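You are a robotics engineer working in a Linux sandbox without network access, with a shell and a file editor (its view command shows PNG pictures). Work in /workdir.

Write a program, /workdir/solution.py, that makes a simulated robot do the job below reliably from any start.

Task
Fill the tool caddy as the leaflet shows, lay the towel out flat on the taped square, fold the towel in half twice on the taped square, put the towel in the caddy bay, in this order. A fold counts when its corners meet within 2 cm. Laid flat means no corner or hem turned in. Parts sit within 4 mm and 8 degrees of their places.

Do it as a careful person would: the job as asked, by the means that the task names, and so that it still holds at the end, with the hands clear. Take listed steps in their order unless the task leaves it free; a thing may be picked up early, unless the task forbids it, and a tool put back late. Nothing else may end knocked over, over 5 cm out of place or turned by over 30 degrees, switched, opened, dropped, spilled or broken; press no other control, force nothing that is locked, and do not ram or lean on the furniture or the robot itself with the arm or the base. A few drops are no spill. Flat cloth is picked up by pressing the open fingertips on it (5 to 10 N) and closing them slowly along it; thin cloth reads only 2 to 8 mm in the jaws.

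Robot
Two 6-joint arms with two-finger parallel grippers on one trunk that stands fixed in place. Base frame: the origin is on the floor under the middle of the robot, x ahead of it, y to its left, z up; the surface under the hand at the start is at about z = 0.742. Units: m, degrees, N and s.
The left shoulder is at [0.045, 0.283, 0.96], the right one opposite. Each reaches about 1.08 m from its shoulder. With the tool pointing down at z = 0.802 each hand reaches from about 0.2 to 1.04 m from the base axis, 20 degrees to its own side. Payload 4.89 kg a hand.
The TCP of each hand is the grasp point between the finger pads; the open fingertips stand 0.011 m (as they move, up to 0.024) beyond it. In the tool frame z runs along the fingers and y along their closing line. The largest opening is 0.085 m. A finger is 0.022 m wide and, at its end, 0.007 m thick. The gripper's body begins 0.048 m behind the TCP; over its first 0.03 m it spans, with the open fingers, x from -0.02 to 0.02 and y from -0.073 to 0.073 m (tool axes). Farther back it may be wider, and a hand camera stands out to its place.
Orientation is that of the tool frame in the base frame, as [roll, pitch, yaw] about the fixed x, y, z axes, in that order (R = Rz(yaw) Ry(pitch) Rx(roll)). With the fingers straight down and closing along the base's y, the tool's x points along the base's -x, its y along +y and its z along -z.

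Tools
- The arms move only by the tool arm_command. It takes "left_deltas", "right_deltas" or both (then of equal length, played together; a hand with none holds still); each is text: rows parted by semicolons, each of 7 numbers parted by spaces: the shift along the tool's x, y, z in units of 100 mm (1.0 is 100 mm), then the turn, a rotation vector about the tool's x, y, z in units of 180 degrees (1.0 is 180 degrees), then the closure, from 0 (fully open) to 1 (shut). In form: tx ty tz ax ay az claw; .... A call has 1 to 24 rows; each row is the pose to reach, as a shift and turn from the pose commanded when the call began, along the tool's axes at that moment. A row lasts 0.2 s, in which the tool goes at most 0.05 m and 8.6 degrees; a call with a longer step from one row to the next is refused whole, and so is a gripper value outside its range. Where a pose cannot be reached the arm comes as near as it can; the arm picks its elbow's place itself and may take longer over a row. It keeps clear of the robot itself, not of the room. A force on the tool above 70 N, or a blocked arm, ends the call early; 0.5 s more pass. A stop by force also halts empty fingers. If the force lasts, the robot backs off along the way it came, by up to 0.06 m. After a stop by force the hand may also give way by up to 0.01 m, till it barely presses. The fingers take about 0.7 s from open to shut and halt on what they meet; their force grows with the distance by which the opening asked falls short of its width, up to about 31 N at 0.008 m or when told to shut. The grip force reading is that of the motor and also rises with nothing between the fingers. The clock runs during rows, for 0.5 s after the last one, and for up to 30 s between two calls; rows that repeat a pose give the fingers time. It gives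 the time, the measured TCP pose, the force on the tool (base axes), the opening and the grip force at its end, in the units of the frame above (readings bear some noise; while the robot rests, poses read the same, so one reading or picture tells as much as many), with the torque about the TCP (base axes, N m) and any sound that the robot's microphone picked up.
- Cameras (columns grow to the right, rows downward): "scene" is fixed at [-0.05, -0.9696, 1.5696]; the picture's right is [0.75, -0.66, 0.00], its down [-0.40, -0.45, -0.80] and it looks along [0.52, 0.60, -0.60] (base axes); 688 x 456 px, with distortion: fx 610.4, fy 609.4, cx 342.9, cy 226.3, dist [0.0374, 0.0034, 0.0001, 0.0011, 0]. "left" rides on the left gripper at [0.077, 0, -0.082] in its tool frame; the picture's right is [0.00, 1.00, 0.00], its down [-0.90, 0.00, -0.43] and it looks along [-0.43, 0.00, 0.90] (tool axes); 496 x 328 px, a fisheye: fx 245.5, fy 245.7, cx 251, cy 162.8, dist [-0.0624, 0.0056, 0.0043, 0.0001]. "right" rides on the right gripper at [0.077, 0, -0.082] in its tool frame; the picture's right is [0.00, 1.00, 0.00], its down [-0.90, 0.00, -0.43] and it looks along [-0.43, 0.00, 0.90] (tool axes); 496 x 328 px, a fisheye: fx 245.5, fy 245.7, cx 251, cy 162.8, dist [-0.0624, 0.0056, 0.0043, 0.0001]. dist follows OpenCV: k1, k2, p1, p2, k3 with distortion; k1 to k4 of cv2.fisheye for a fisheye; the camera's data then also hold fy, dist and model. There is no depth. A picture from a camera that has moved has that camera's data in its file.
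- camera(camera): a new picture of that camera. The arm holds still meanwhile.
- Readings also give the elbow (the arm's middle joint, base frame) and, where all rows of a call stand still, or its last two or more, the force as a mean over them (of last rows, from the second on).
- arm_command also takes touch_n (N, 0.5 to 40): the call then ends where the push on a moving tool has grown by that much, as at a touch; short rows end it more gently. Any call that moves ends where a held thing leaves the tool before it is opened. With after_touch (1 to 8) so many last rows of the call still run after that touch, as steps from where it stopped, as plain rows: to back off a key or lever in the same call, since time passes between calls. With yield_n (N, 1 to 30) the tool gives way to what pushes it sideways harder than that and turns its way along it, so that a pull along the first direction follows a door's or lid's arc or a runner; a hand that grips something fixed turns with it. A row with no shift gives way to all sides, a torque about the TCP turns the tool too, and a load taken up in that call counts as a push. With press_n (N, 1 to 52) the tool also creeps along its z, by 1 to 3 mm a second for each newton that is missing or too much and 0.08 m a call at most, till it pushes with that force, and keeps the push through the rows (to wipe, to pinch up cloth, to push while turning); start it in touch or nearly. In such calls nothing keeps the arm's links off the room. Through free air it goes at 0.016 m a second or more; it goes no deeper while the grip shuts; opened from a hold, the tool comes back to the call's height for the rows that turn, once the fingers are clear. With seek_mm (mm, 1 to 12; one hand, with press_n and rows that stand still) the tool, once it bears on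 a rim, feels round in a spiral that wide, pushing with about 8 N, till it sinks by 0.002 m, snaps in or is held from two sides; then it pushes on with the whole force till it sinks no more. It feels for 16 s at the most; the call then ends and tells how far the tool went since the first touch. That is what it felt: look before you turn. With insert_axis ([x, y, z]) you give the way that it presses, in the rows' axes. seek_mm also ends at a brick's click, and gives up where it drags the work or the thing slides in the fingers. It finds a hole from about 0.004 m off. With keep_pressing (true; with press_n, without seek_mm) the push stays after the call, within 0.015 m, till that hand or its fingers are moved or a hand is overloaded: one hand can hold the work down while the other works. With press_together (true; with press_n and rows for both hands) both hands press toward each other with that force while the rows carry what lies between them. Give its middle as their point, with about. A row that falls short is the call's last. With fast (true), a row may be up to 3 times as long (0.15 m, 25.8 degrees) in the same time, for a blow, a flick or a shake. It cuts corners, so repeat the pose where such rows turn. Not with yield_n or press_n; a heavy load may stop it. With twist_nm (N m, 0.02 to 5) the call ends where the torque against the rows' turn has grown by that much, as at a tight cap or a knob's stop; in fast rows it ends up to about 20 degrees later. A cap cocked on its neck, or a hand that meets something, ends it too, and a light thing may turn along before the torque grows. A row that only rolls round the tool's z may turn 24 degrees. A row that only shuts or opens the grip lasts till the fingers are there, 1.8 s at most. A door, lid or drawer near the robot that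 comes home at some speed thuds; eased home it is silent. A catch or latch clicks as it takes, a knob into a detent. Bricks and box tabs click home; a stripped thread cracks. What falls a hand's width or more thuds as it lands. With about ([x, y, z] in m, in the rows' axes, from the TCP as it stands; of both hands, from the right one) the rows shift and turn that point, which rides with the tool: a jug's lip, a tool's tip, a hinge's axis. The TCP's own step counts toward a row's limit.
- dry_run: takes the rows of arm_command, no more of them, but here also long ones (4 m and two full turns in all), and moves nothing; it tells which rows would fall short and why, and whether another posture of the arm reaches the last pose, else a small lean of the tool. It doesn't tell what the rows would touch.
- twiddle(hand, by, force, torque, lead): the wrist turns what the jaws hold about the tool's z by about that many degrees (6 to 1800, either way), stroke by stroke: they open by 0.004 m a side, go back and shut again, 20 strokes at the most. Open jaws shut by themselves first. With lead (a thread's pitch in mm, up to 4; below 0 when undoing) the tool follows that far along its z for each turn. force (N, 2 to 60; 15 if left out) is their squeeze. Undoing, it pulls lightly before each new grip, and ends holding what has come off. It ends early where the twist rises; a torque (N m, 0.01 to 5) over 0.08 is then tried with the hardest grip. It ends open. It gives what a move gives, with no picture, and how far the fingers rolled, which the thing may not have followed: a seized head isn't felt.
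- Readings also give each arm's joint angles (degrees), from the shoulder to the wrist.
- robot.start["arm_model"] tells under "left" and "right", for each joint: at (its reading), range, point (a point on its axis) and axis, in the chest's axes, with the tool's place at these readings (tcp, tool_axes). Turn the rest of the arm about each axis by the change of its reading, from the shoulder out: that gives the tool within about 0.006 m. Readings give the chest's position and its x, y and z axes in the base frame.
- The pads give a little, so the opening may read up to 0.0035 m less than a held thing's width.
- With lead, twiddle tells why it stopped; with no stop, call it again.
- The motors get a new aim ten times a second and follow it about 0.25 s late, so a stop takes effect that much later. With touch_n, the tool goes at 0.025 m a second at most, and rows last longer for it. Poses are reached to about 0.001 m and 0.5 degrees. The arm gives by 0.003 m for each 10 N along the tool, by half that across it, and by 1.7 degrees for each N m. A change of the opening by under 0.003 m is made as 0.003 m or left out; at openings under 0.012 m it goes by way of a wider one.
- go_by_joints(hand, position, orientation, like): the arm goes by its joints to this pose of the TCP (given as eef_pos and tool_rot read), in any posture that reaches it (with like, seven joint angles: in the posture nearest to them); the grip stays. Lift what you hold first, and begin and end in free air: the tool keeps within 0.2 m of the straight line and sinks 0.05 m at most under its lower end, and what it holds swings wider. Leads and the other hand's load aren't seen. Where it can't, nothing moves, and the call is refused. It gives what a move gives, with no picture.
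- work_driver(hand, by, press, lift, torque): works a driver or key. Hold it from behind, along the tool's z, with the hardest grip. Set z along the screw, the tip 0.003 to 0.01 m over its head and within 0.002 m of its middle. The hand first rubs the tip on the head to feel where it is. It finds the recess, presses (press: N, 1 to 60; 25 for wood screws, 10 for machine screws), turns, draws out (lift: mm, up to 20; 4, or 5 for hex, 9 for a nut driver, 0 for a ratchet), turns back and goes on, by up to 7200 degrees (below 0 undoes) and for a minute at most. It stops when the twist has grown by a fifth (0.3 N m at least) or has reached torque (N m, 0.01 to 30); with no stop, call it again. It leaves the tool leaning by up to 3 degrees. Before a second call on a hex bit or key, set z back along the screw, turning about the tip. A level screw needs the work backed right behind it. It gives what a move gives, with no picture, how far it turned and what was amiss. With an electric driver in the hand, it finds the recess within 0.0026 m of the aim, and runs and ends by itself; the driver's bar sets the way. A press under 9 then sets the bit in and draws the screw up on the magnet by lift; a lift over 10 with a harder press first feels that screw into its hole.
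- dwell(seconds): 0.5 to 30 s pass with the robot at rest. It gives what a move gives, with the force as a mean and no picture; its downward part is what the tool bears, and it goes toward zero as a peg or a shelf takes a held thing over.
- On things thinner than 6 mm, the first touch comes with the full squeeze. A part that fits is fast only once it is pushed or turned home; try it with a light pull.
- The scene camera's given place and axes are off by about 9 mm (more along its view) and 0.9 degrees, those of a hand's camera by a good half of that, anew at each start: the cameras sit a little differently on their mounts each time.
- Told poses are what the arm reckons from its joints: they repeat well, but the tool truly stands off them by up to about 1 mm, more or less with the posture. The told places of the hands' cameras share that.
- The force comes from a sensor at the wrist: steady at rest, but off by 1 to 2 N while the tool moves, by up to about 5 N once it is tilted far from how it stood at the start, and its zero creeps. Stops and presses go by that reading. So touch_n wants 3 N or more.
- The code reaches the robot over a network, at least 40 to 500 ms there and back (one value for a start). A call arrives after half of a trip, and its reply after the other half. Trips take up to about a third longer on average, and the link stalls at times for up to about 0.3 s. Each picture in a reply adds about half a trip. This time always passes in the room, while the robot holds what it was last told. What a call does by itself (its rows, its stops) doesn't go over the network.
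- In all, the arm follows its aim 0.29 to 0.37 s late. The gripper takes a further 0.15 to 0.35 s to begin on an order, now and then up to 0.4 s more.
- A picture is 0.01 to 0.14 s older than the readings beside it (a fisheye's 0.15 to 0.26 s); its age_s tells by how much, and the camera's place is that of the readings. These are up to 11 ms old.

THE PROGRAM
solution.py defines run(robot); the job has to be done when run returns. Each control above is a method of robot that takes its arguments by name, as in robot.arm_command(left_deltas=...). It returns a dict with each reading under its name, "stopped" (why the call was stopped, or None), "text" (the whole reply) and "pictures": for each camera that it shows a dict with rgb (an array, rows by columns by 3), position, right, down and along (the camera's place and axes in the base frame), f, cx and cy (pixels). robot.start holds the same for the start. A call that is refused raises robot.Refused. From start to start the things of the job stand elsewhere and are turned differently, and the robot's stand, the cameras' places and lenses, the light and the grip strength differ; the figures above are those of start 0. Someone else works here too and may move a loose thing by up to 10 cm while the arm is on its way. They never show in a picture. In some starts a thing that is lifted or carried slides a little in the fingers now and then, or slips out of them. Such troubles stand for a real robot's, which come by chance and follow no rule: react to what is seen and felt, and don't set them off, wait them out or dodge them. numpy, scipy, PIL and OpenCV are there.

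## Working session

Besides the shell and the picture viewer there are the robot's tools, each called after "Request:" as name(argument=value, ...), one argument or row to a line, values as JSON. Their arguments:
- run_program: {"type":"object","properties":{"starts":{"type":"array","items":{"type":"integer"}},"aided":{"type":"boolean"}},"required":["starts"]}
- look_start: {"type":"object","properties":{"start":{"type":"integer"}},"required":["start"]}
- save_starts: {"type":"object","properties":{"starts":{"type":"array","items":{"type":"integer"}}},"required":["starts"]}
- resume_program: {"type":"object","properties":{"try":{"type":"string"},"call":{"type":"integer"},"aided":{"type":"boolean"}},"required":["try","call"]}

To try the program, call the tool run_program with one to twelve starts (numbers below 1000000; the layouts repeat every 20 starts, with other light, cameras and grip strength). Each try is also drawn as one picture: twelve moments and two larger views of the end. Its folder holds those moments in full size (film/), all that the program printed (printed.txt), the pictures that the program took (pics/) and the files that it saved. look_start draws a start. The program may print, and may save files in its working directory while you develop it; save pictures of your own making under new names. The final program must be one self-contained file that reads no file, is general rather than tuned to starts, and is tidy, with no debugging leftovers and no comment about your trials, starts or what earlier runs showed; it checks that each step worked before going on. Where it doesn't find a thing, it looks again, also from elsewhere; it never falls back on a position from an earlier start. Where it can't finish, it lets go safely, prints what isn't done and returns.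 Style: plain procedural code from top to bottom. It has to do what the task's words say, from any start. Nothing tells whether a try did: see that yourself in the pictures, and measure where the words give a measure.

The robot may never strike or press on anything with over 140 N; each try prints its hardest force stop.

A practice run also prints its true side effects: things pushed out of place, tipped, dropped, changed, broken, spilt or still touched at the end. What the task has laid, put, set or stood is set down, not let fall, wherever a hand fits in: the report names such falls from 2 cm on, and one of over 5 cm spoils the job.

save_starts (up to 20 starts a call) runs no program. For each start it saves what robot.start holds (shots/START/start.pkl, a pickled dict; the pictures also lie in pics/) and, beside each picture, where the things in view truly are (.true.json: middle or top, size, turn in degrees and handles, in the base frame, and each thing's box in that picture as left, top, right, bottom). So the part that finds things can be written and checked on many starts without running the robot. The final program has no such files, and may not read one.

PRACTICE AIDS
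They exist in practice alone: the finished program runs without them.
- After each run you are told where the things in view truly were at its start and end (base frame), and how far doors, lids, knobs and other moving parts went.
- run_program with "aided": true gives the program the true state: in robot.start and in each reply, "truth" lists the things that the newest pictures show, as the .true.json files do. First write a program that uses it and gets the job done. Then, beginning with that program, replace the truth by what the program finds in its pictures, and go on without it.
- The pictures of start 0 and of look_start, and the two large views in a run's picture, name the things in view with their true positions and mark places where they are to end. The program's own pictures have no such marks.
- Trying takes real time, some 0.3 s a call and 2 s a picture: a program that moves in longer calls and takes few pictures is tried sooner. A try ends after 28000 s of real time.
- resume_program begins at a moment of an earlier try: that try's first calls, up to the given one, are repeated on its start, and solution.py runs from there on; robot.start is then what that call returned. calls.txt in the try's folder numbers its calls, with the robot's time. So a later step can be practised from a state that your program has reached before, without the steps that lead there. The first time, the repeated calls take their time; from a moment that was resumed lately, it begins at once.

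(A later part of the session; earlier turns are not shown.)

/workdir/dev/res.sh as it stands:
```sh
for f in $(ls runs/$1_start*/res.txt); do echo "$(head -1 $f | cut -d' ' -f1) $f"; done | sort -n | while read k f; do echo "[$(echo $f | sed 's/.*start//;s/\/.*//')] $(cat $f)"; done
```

```bash
cd /workdir; bash dev/res.sh 047
```

```text
[391] 0 bite 0.034 mode 0 tilt 0.03 stack 0.045
lay True z[1,1,1,1] open 0.98 top 11 hem32 g[24,24]
  ONCE  [-3,6,0] [0,8,2] top 8 len [181,177] g[24,24]
  TWICE [5,4,1] [15,-9,6] [8,-3,13] S17/17 g[40,76] p[-20,19][-16,3] f[-18,75][-11,58] l[-19,30][-11,16] o[14,41][4,33] s[1,14][-10,22]
  BAY   [-4,2,7] [6,-10,13] [-5,-6,22] S15/18 centre [0,1] t245 g[72]
[384] 1 bite 0.04 mode 0 tilt 0.0 stack 0.038
lay True z[2,1,1,2] open 0.98 top 9 hem32 g[23,49]
  ONCE  [-3,2,1] [-7,4,2] top 11 len [184,179] g[23,23]
  TWICE [2,3,2] [-3,4,18] [-23,4,20] S24/30 g[80,53] p[-8,7][-11,1] f[-9,58][-7,51] l[-8,19][-8,12] o[6,31][2,28] s[-2,19][-14,22]
  BAY   [-4,1,7] [-8,3,21] [-27,3,24] S27/33 centre [-1,3] t219 g[34]
[381] 2 bite 0.034 mode 1 tilt 0.0 stack 0.052
lay True z[3,1,1,1] open 0.99 top 10 hem32 g[29,40]
  ONCE  [0,2,3] [0,4,2] top 9 len [178,178] g[29,33]
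  TWICE [2,0,3] [5,-11,10] [-1,-10,13] S12/15 g[77,68] p[-19,17][-16,3] f[-19,71][-13,57] l[-20,25][-12,13] o[41,15][30,21] s[-2,15][-12,21]
  BAY   [-7,-3,7] [-5,-12,13] [-11,-15,17] S18/22 centre [-1,-3] t228 g[97]
[388] 3 bite 0.04 mode 1 tilt 0.03 stack 0.045
lay True z[1,1,1,2] open 0.97 top 10 hem32 g[26,26]
  ONCE  [-3,6,0] [1,7,2] top 8 len [181,178] g[26,40]
  TWICE [6,3,1] [-4,-11,9] [-6,-7,12] S16/18 g[50,36] p[-20,17][-16,1] f[-20,71][-16,55] l[-19,27][-16,16] o[12,38][2,36] s[0,13][-3,19]
  BAY   [-1,2,7] [-18,-9,14] [-22,-5,17] S22/25 centre [0,13] t234 g[33]
[390] 4 bite 0.034 mode 0 tilt 0.0 stack 0.038
lay True z[1,6,1,2] open 0.97 top 10 hem32 g[30,30]
  ONCE  [-2,6,0] [-2,6,2] top 8 len [179,177] g[30,33]
  TWICE [7,2,2] [9,0,11] [3,-2,14] S9/13 g[48,63] p[-21,12][-25,4] f[-21,66][-21,58] l[-19,23][-19,15] o[8,37][3,36] s[0,17][-6,21]
  BAY   [3,2,6] [4,2,16] [-19,-8,17] S25/27 centre [6,8] t292 g[70]
[383] 5 bite 0.04 mode 0 tilt 0.0 stack 0.052
lay True z[1,1,1,1] open 0.98 top 10 hem32 g[23,23]
  ONCE  [-3,3,3] [-4,4,2] top 7 len [180,182] g[23,28]
  TWICE [4,2,3] [1,-18,10] [-7,-13,12] S20/21 g[39,60] p[-23,14][-20,3] f[-23,63][-18,51] l[-22,21][-15,11] o[29,28][19,27] s[-1,15][-15,22]
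  BAY   [4,1,4] [-3,-18,9] [-38,-19,9] S46/46 centre [-14,2] t277 g[103]
[382] 6 bite 0.034 mode 1 tilt 0.03 stack 0.045
lay True z[1,15,1,2] open 0.98 top 15 hem32 g[27,27]
  ONCE  [34,30,0] [1,6,1] top 8 len [144,177] g[23,23]
[387] 7 bite 0.04 mode 1 tilt 0.0 stack 0.038
lay False z[1,1,1,3] open 0.75 top 30 hem32 g[23,23]
lay False z[1,1,1,5] open 0.94 top 26 hem12 g[19,76]
lay False z[3,7,1,3] open 0.97 top 11 hem03 g[23,23]
lay False z[4,1,1,4] open 0.99 top 17 hem10 g[23,27]
lay False z[3,1,1,4] open 0.98 top 17 hem10 g[19,23]
lay True z[5,1,1,3] open 0.98 top 16 hem10 g[23,23]
order [2, 3, 0, 1]
  ONCE  [-3,1,2] [-29,17,-1] top 12 len [182,175] g[30,27]
[394] 8 bite 0.034 mode 0 tilt 0.0 stack 0.052
lay True z[1,1,1,1] open 0.98 top 10 hem32 g[29,29]
  ONCE  [-3,2,1] [-1,7,0] top 9 len [181,179] g[29,36]
  TWICE [3,3,2] [0,0,10] [-20,-4,9] S24/25 g[40,29] p[-14,13][-22,12] f[-14,74][-21,65] l[-13,36][-7,33] o[23,33][-34,30] s[-8,24][-24,18]
  BAY   [-11,-4,6] [-17,-3,16] [-33,-5,14] S33/34 centre [3,5] t221 g[65]
[397] 9 bite 0.04 mode 0 tilt 0.03 stack 0.045
lay True z[1,1,2,2] open 0.96 top 11 hem32 g[24,24]
  ONCE  [6,2,0] [-4,8,2] top 16 len [179,177] g[27,24]
  TWICE [2,-6,2] [-6,-8,10] [-15,-4,13] S16/19 g[49,59] p[-20,18][-15,4] f[-20,72][-13,52] l[-22,27][-11,14] o[46,15][28,24] s[1,14][-12,23]
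  BAY   [0,-5,5] [-23,-13,16] [-47,-21,19] S51/53 centre [-6,13] t253 g[97]
[399] 10 bite 0.034 mode 1 tilt 0.0 stack 0.038
lay True z[1,1,1,3] open 0.97 top 10 hem32 g[32,27]
  ONCE  [3,1,1] [-4,3,2] top 14 len [179,178] g[27,24]
  TWICE [3,-3,3] [6,-2,9] [0,-4,12] S6/11 g[48,64] p[-21,10][-22,3] f[-21,65][-21,58] l[-20,23][-19,17] o[45,12][34,20] s[2,11][-9,20]
  BAY   [0,-3,7] [1,-3,15] [-25,-15,16] S29/31 centre [1,6] t277 g[88]
[396] 11 bite 0.04 mode 1 tilt 0.0 stack 0.052
lay True z[1,1,1,2] open 0.98 top 10 hem32 g[24,29]
  ONCE  [1,6,1] [-1,4,2] top 11 len [179,177] g[24,29]
  TWICE [6,-2,2] [-3,-4,11] [-10,-4,14] S15/19 g[48,51] p[-24,11][-26,4] f[-26,64][-26,54] l[-24,22][-23,15] o[31,22][26,23] s[-4,18][-12,21]
  BAY   [1,-2,6] [-26,-10,16] [-54,-22,17] S58/59 centre [-5,21] t250 g[83]
```

```bash
cd /workdir; ls; wc -l prog.py solution.py; sed -n 1,330p prog.py
```

```text
__pycache__
dev
pics
prog.py
runs
shots
solution.py
start0
v
 1126 prog.py
   35 solution.py
 1161 total
"""Fills the tool caddy, lays the towel flat, folds it twice and puts it in the caddy's bay."""
from itertools import permutations
from types import SimpleNamespace

import cv2
import numpy as np
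from scipy.ndimage import gaussian_filter1d, map_coordinates, minimum_filter1d
from scipy.optimize import least_squares
from scipy.spatial.transform import Rotation

# Lengths are in metres and angles in degrees. The place of a thing on the table is (x, y, yaw).
X, Y, Z = np.eye(3)
HANDS = ("left", "right")
SIDES = {"left": 1, "right": -1}
SHOULDERS = {"left": np.array([0.06, 0.42, 0.96]), "right": np.array([0.06, -0.42, 0.96])}
TABLE = 0.742
OPEN = 0.085
CAMERA = np.array([0.077, 0.0, -0.082])      # in the tool frame
TABLE_COLOUR = np.array([0.51, 0.685, 0.60])  # where white is (1, 1, 1)

# The caddy's frame lies in the middle of its block; the bay is at -x and the holes run along y.
BLOCK_TOP = 0.770
BLOCK_SIZE = (0.074, 0.244)
CADDY_MIDDLE, CADDY_SIZE = -0.115, (0.310, 0.250)
BAY_MIDDLE, BAY_SIZE, BAY_FLOOR = -0.152, (0.228, 0.242), 0.746
# The tray's frame lies in its middle; the parts stand along x.
TRAY_SIZE, TRAY_RIM, TRAY_FLOOR = (0.300, 0.085), 0.7545, 0.746
BOWL_RADIUS = 0.0238                          # inside the rim of the mortar and of the sieve
CARRY_HEIGHT = 0.865                          # of a carried part's foot: over the tallest standing part
CELL = 0.0015                                 # of the maps of the table on which the towel is traced
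TOWEL = (0.350, 0.290)
PRESS = 7                                     # of the fingertips on cloth, in N
BITE = 0.033                                  # how far from its edge the towel is pinched
INSET = 0.036                                 # and how far from the corner
SPINE = 30                                    # the bearing of the first fold
SHIFT, END_SHIFT, DRAG, KEEP, PATS = 0.008, 0.004, 0.07, 1, (0.03, 0.016)
END_INSETS, END_BITE, SPLAY = {"left": 0.03, "right": 0.046}, 0.034, {"left": 20, "right": 0}
TILT = 0.0
FLAP, DROP = 0.043, 0.016
FIRST_INSET, FIRST_BITE = 0.038, 0.030
SLED, STACK_BITE = 0.04, 0.045
SQUARE, TAPE = 0.458, 0.019                   # the taped square's outer side, and the tape's width

# In the leaflet's order. stand: x on the tray; hole, bore, floor: y, radius and bottom of its hole;
# grip: the TCP's height over its foot; width: what the jaws read; turn: the hand's yaw on the tray;
# colour: of a tall part's shaft (the two bowls have none).
PARTS = [SimpleNamespace(**dict(zip("name colour height stand hole bore floor grip width turn".split(), row))) for row in (
    ("mortar", None, 0.030, -0.113, 0.0894, 0.0247, 0.760, 0.036, 0.058, 0),
    ("sieve", None, 0.028, -0.040, 0.0218, 0.0228, 0.762, 0.037, 0.050, 0),
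    ("pestle", "white", 0.074, 0.018, -0.0304, 0.0108, 0.748, 0.064, 0.014, 0),
    ("brush", "red", 0.102, 0.069, -0.0693, 0.0067, 0.748, 0.064, 0.012, 0),
    ("spatula", "yellow", 0.112, 0.120, -0.1053, 0.0045, 0.748, 0.069, 0.008, 90))]


class Unfinished(Exception):
    """A step could not be done."""


class Spoiled(Exception):
    """The towel is not as the step needs it, and has to be looked at afresh."""


# ---------------------------------------------------------------- geometry

def unit(v):
    return np.asarray(v, float) / np.linalg.norm(v)


def heading(yaw):
    return np.array([np.cos(np.radians(yaw)), np.sin(np.radians(yaw)), 0.0])


def bearing(v):
    return np.degrees(np.arctan2(v[1], v[0]))


def nearest(angle, to, period=360):
    return (angle - to + period / 2) % period - period / 2 + to


def level(p, z):
    return np.array([p[0], p[1], z])


def placed(place, points):
    """Points given in the frame of a thing on the table, in the base frame."""
    return Rotation.from_euler("z", place[2], degrees=True).apply(points) + level(place, 0.0)


def relative(place, points):
    """Points in the base frame, in the frame of a thing on the table."""
    return Rotation.from_euler("z", -place[2], degrees=True).apply(points - level(place, 0.0))


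def down(yaw, pitch=0.0):
    """Fingers down and closing across the heading yaw, the camera behind them; pitch tips them ahead."""
    return Rotation.from_euler("ZY", [yaw, 180 - pitch], degrees=True)


def finger_length(gap):
    """How far the fingertips stand beyond the TCP."""
    return np.interp(gap, [0, 0.02, 0.035, 0.05, 0.06, 0.07, 0.085],
                     [0.024, 0.0238, 0.023, 0.0215, 0.0195, 0.017, 0.012])


def arm_stretch(hand, p, turn):
    """How far the wrist is from the shoulder, in the plane of the arm."""
    axis = turn.apply(Z)
    wrist = p - 0.242 * axis - SHOULDERS[hand]
    azimuth = bearing(wrist) + SIDES[hand] * np.degrees(np.arcsin(min(1.0, 0.134 / np.hypot(*wrist[:2]))))
    normal = heading(azimuth + 90)
    wrist = wrist - 0.1 * unit(np.cross(axis, normal))
    return np.linalg.norm(wrist - normal * (wrist @ normal))


def leaned(hand, p, turn, limit=0.80):
    """The orientation turn, leaned away from the shoulder as far as it takes to reach p."""
    axis = unit(np.cross(p - SHOULDERS[hand], Z))
    for angle in range(60):
        lean = Rotation.from_rotvec(axis * angle, degrees=True) * turn
        if arm_stretch(hand, p, lean) < limit:
            break
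    return lean


# ---------------------------------------------------------------- moving

def pose(bot, hand):
    return (np.array(bot.reading[hand + "_eef_pos"]),
            Rotation.from_euler("xyz", bot.reading[hand + "_tool_rot"], degrees=True))


def gap(bot, hand):
    return bot.reading[hand + "_finger_gap"]


def leg(hand, start, goal, count):
    """So many even steps from one waypoint to the next, each leaned into the arm's reach."""
    spin, steps = (start[1].inv() * goal[1]).as_rotvec(), []
    for share in np.arange(1, count + 1) / count:
        p = start[0] + share * (goal[0] - start[0])
        turn = leaned(hand, p, start[1] * Rotation.from_rotvec(share * spin), 0.811)
        steps.append((p, turn, start[2] + share * (goal[2] - start[2])))
    return steps


def row_count(path, step):
    """How many rows the longest step of a path needs."""
    return max(max(np.linalg.norm(b[0] - a[0]) / step, np.degrees((a[1].inv() * b[1]).magnitude()) / 8.2)
               for a, b in zip(path, path[1:]))


def plan_rows(bot, ways, step, rows):
    """Cuts the ways of one or both hands into rows that pass their waypoints at the same moments."""
    paths = {hand: [(*pose(bot, hand), bot.opening[hand])] for hand in ways}
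    for k in range(max(map(len, ways.values()))):
        goals, count = {}, rows
        for hand, way in ways.items():
            given = (*way[min(k, len(way) - 1)], None, None, None)
            goals[hand] = [old if new is None else new for old, new in zip(paths[hand][-1], given)]
        for _ in range(5):
            legs = {hand: leg(hand, paths[hand][-1], goals[hand], count) for hand in ways}
            need = max(row_count(paths[hand][-1:] + legs[hand], step) for hand in ways)
            if need < 1.001:
                break
            count = int(np.ceil(count * need))
        paths = {hand: paths[hand] + legs[hand] for hand in ways}
    return paths


def move(bot, ways, step=0.045, rows=1, hold=0, **options):
    """Moves the hands through waypoints (TCP place, orientation, opening; None or left out keeps it).

    Returns False where a touch, a force or the arm's reach cut the move short.
    """
    paths = {hand: path + path[-1:] * hold for hand, path in plan_rows(bot, ways, step, rows).items()}
    for first in range(0, len(paths[next(iter(ways))]) - 1, 24):
        deltas = {}
        for hand, path in paths.items():
            origin, back = path[first][0], path[first][1].inv()
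            lines = []
            for p, turn, opening in path[first + 1:first + 25]:
                row = [*back.apply(p - origin) * 10, *(back * turn).as_rotvec() / np.pi, np.clip(1 - opening / OPEN, 0, 1)]
                lines.append(" ".join("%.5f" % v for v in row))
                bot.opening[hand] = opening
            deltas[hand + "_deltas"] = ";".join(lines)
        bot.reading = bot.robot.arm_command(**deltas, **options)
        short = max(np.linalg.norm(pose(bot, hand)[0] - path[:first + 25][-1][0]) for hand, path in paths.items())
        if bot.reading["stopped"] or "out of reach" in bot.reading["text"] and short > 0.02:
            return False
    return True


def travel(bot, ways, **how):
    """A move through free air, which has to arrive."""
    if not move(bot, ways, **how):
        raise Unfinished("an arm was stopped on its way")


def hop(bot, hand, p, turn, opening=None, height=0.90):
    """Goes to a pose, staying over height on the way."""
    here, held = pose(bot, hand)
    way = [(p, turn, opening)]
    if p[2] < height:
        way.insert(0, (level(p, height), leaned(hand, level(p, height), turn), opening))
    if here[2] < height - 0.002:
        way.insert(0, (level(here, height), leaned(hand, level(here, height), held)))
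    travel(bot, {hand: way})


# ---------------------------------------------------------------- seeing

def project(pic, points):
    """Pixel coordinates (column, row) of points in the base frame."""
    q = (points - pic.position) @ pic.axes.T
    r = np.hypot(q[..., 0], q[..., 1]) + 1e-12
    angle = np.arctan2(r, q[..., 2])
    scale = angle * np.polyval([*pic.dist[::-1], 1.0], np.minimum(angle, 1.4) ** 2) / r
    return pic.centre + pic.focal * scale[..., None] * q[..., :2]


def sample(pic, image, points):
    uv = project(pic, points)
    return map_coordinates(image, [uv[..., 1], uv[..., 0]], order=1, output=float)


def remounted(pic, error):
    """The picture with its camera shifted (error[:3]) and turned (error[3:], radians) in its own axes."""
    position, axes = pic.told
    return SimpleNamespace(**{**vars(pic), "position": position + error[:3] @ axes,
                              "axes": Rotation.from_rotvec(error[3:]).as_matrix().T @ axes})


def white_balance(rgb):
    """The gains that give the green table top its known colour."""
    pixels = rgb.reshape(-1, 3)
    pixels = pixels[(pixels[:, 1] > 35) & (pixels[:, 1] > pixels[:, 2]) & (pixels[:, 1] < 240)]
    greenness = np.log(pixels[:, 1] / (pixels[:, 0] + 1))
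    return TABLE_COLOUR / np.median(pixels[greenness > np.percentile(greenness, 92) - 0.08], axis=0)


def ramp(v, low, high):
    return np.clip((v - low) / (high - low), 0, 1)


def describe(raw, error, gain, tcp, turn, opening):
    """A hand camera's picture as maps of its colours, and of where the fingers leave the view free."""
    told = np.array(raw["position"]), np.array([raw["right"], raw["down"], raw["along"]])
    pic = remounted(SimpleNamespace(told=told, dist=list(raw["dist"]), centre=np.array([raw["cx"], raw["cy"]]),
                                    focal=np.array([raw["f"], raw["fy"]])), error)
    pic.rgb = (raw["rgb"] * gain).astype(np.float32)
    red, green, blue = np.log(cv2.GaussianBlur(pic.rgb, (0, 0), 0.7) + 0.03).transpose(2, 0, 1)
    pic.light = pic.rgb.mean(axis=2)
    lit = ramp(pic.light, 0.15, 0.25)
    pic.blue = ramp(blue - green, 0.15, 0.35) * ramp(pic.light, 0.05, 0.12)
    pic.green = ramp(green - red, 0.10, 0.20) * ramp(blue - green, 0.15, 0.0) * lit
    pic.yellow = ramp(green - blue, 0.35, 0.7) * lit
    pic.brass = cv2.dilate(ramp(green - blue, 0.25, 0.4) * (1 - pic.green) * lit, np.ones((7, 7)))
    pic.red = ramp(red - green, 0.3, 0.6) * (1 - pic.yellow) * lit
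    pic.cloth = ramp(pic.light, 0.22, 0.32) * (1 - pic.green) * (1 - pic.blue) * (1 - pic.yellow)
    pic.white = ramp(pic.light, 0.35, 0.55) * pic.cloth * (1 - pic.red)

    free = cv2.morphologyEx((raw["rgb"].max(axis=2) > 12).astype(np.uint8), cv2.MORPH_CLOSE, np.ones((41, 41)))
    free = cv2.erode(free, np.ones((7, 7)), borderValue=0)
    for side in (-1, 1):
        for x, ys, zs in ((0.012, (-0.002, 0.014), (-0.03, finger_length(opening))),
                          (0.020, (-0.009, 0.034), (-0.07, finger_length(opening) - 0.040))):
            box = [[a, side * (opening / 2 + b), c] for a in (-x, 0, x) for b in ys for c in zs]
            cv2.fillConvexPoly(free, cv2.convexHull(project(pic, tcp + turn.apply(box)).astype(np.int32)), 0)
    pic.free = free.astype(np.float32)
    return pic


def look(bot, hand):
    raw = bot.robot.camera(camera=hand)["pictures"][hand]
    if hand not in bot.gain:
        bot.gain[hand] = white_balance(raw["rgb"].astype(float))
    return describe(raw, bot.mount[hand], bot.gain[hand], *pose(bot, hand), gap(bot, hand))


def look_from(bot, hand, eye, yaw, pitch=0.0, opening=None):
    """Takes the camera to the point eye and takes a picture."""
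    turn = down(yaw, pitch)
    turn = leaned(hand, eye - turn.apply(CAMERA), turn)
    hop(bot, hand, eye - turn.apply(CAMERA), turn, opening)
    return look(bot, hand)


def grid(place, size, cell, z):
    """Points on a level rectangle about a place; the first index runs along its x."""
    xs, ys = (cell * np.arange(-int(s / 2 / cell), int(s / 2 / cell) + 1) for s in size)
    x, y = np.meshgrid(xs, ys, indexing="ij")
    return level(place, z) + x[..., None] * heading(place[2]) + y[..., None] * heading(place[2] + 90)


def within(points, middle, size):
    return (abs(points[..., 0] - middle[0]) < size[0] / 2) & (abs(points[..., 1] - middle[1]) < size[1] / 2)


def match(pic, pattern, around, span, yaws, z, cell):
    """The place within span of around where a pattern fits best, and its score (1 at best).

    pattern(points) gives (colour, region, weight) triples for points in the thing's own frame.
    """
    extent = 0.0
    probe = grid((0, 0, 0), (1.0, 1.0), 0.01, 0.0)
    for _, region, _ in pattern(probe):
        extent = max(extent, 2 * np.linalg.norm(probe[region], axis=1).max() + 0.02)
    ground = grid((*around[:2], 0), (2 * span + extent,) * 2, cell, z)
    free = sample(pic, pic.free, ground).astype(np.float32)
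    maps = {colour: sample(pic, getattr(pic, colour), ground).astype(np.float32) * free for colour, _, _ in pattern(probe)}
    best = (-np.inf, None)
    for yaw in yaws:
        own, score = grid((0, 0, -yaw), (extent, extent), cell, 0.0), 0.0
        for colour, region, weight in pattern(own):
            kernel = (region / region.sum()).astype(np.float32)
            seen = cv2.matchTemplate(free, kernel, cv2.TM_CCORR)
            score += weight * 1.1 * cv2.matchTemplate(maps[colour], kernel, cv2.TM_CCORR) / (seen + 0.1)
        i, j = np.unravel_index(score.argmax(), score.shape)
        if score[i, j] > best[0]:
            best = (score[i, j], np.array([*ground[i + len(own) // 2, j + len(own) // 2, :2], yaw]))
    return best[1], best[0]


def circle(radius, z, count=48):
    normals = np.array([heading(a) for a in np.arange(count) * 360 / count])
    return normals * radius + z * Z, normals


def rectangle(size, z, spacing=0.004, corner=0.01):
```

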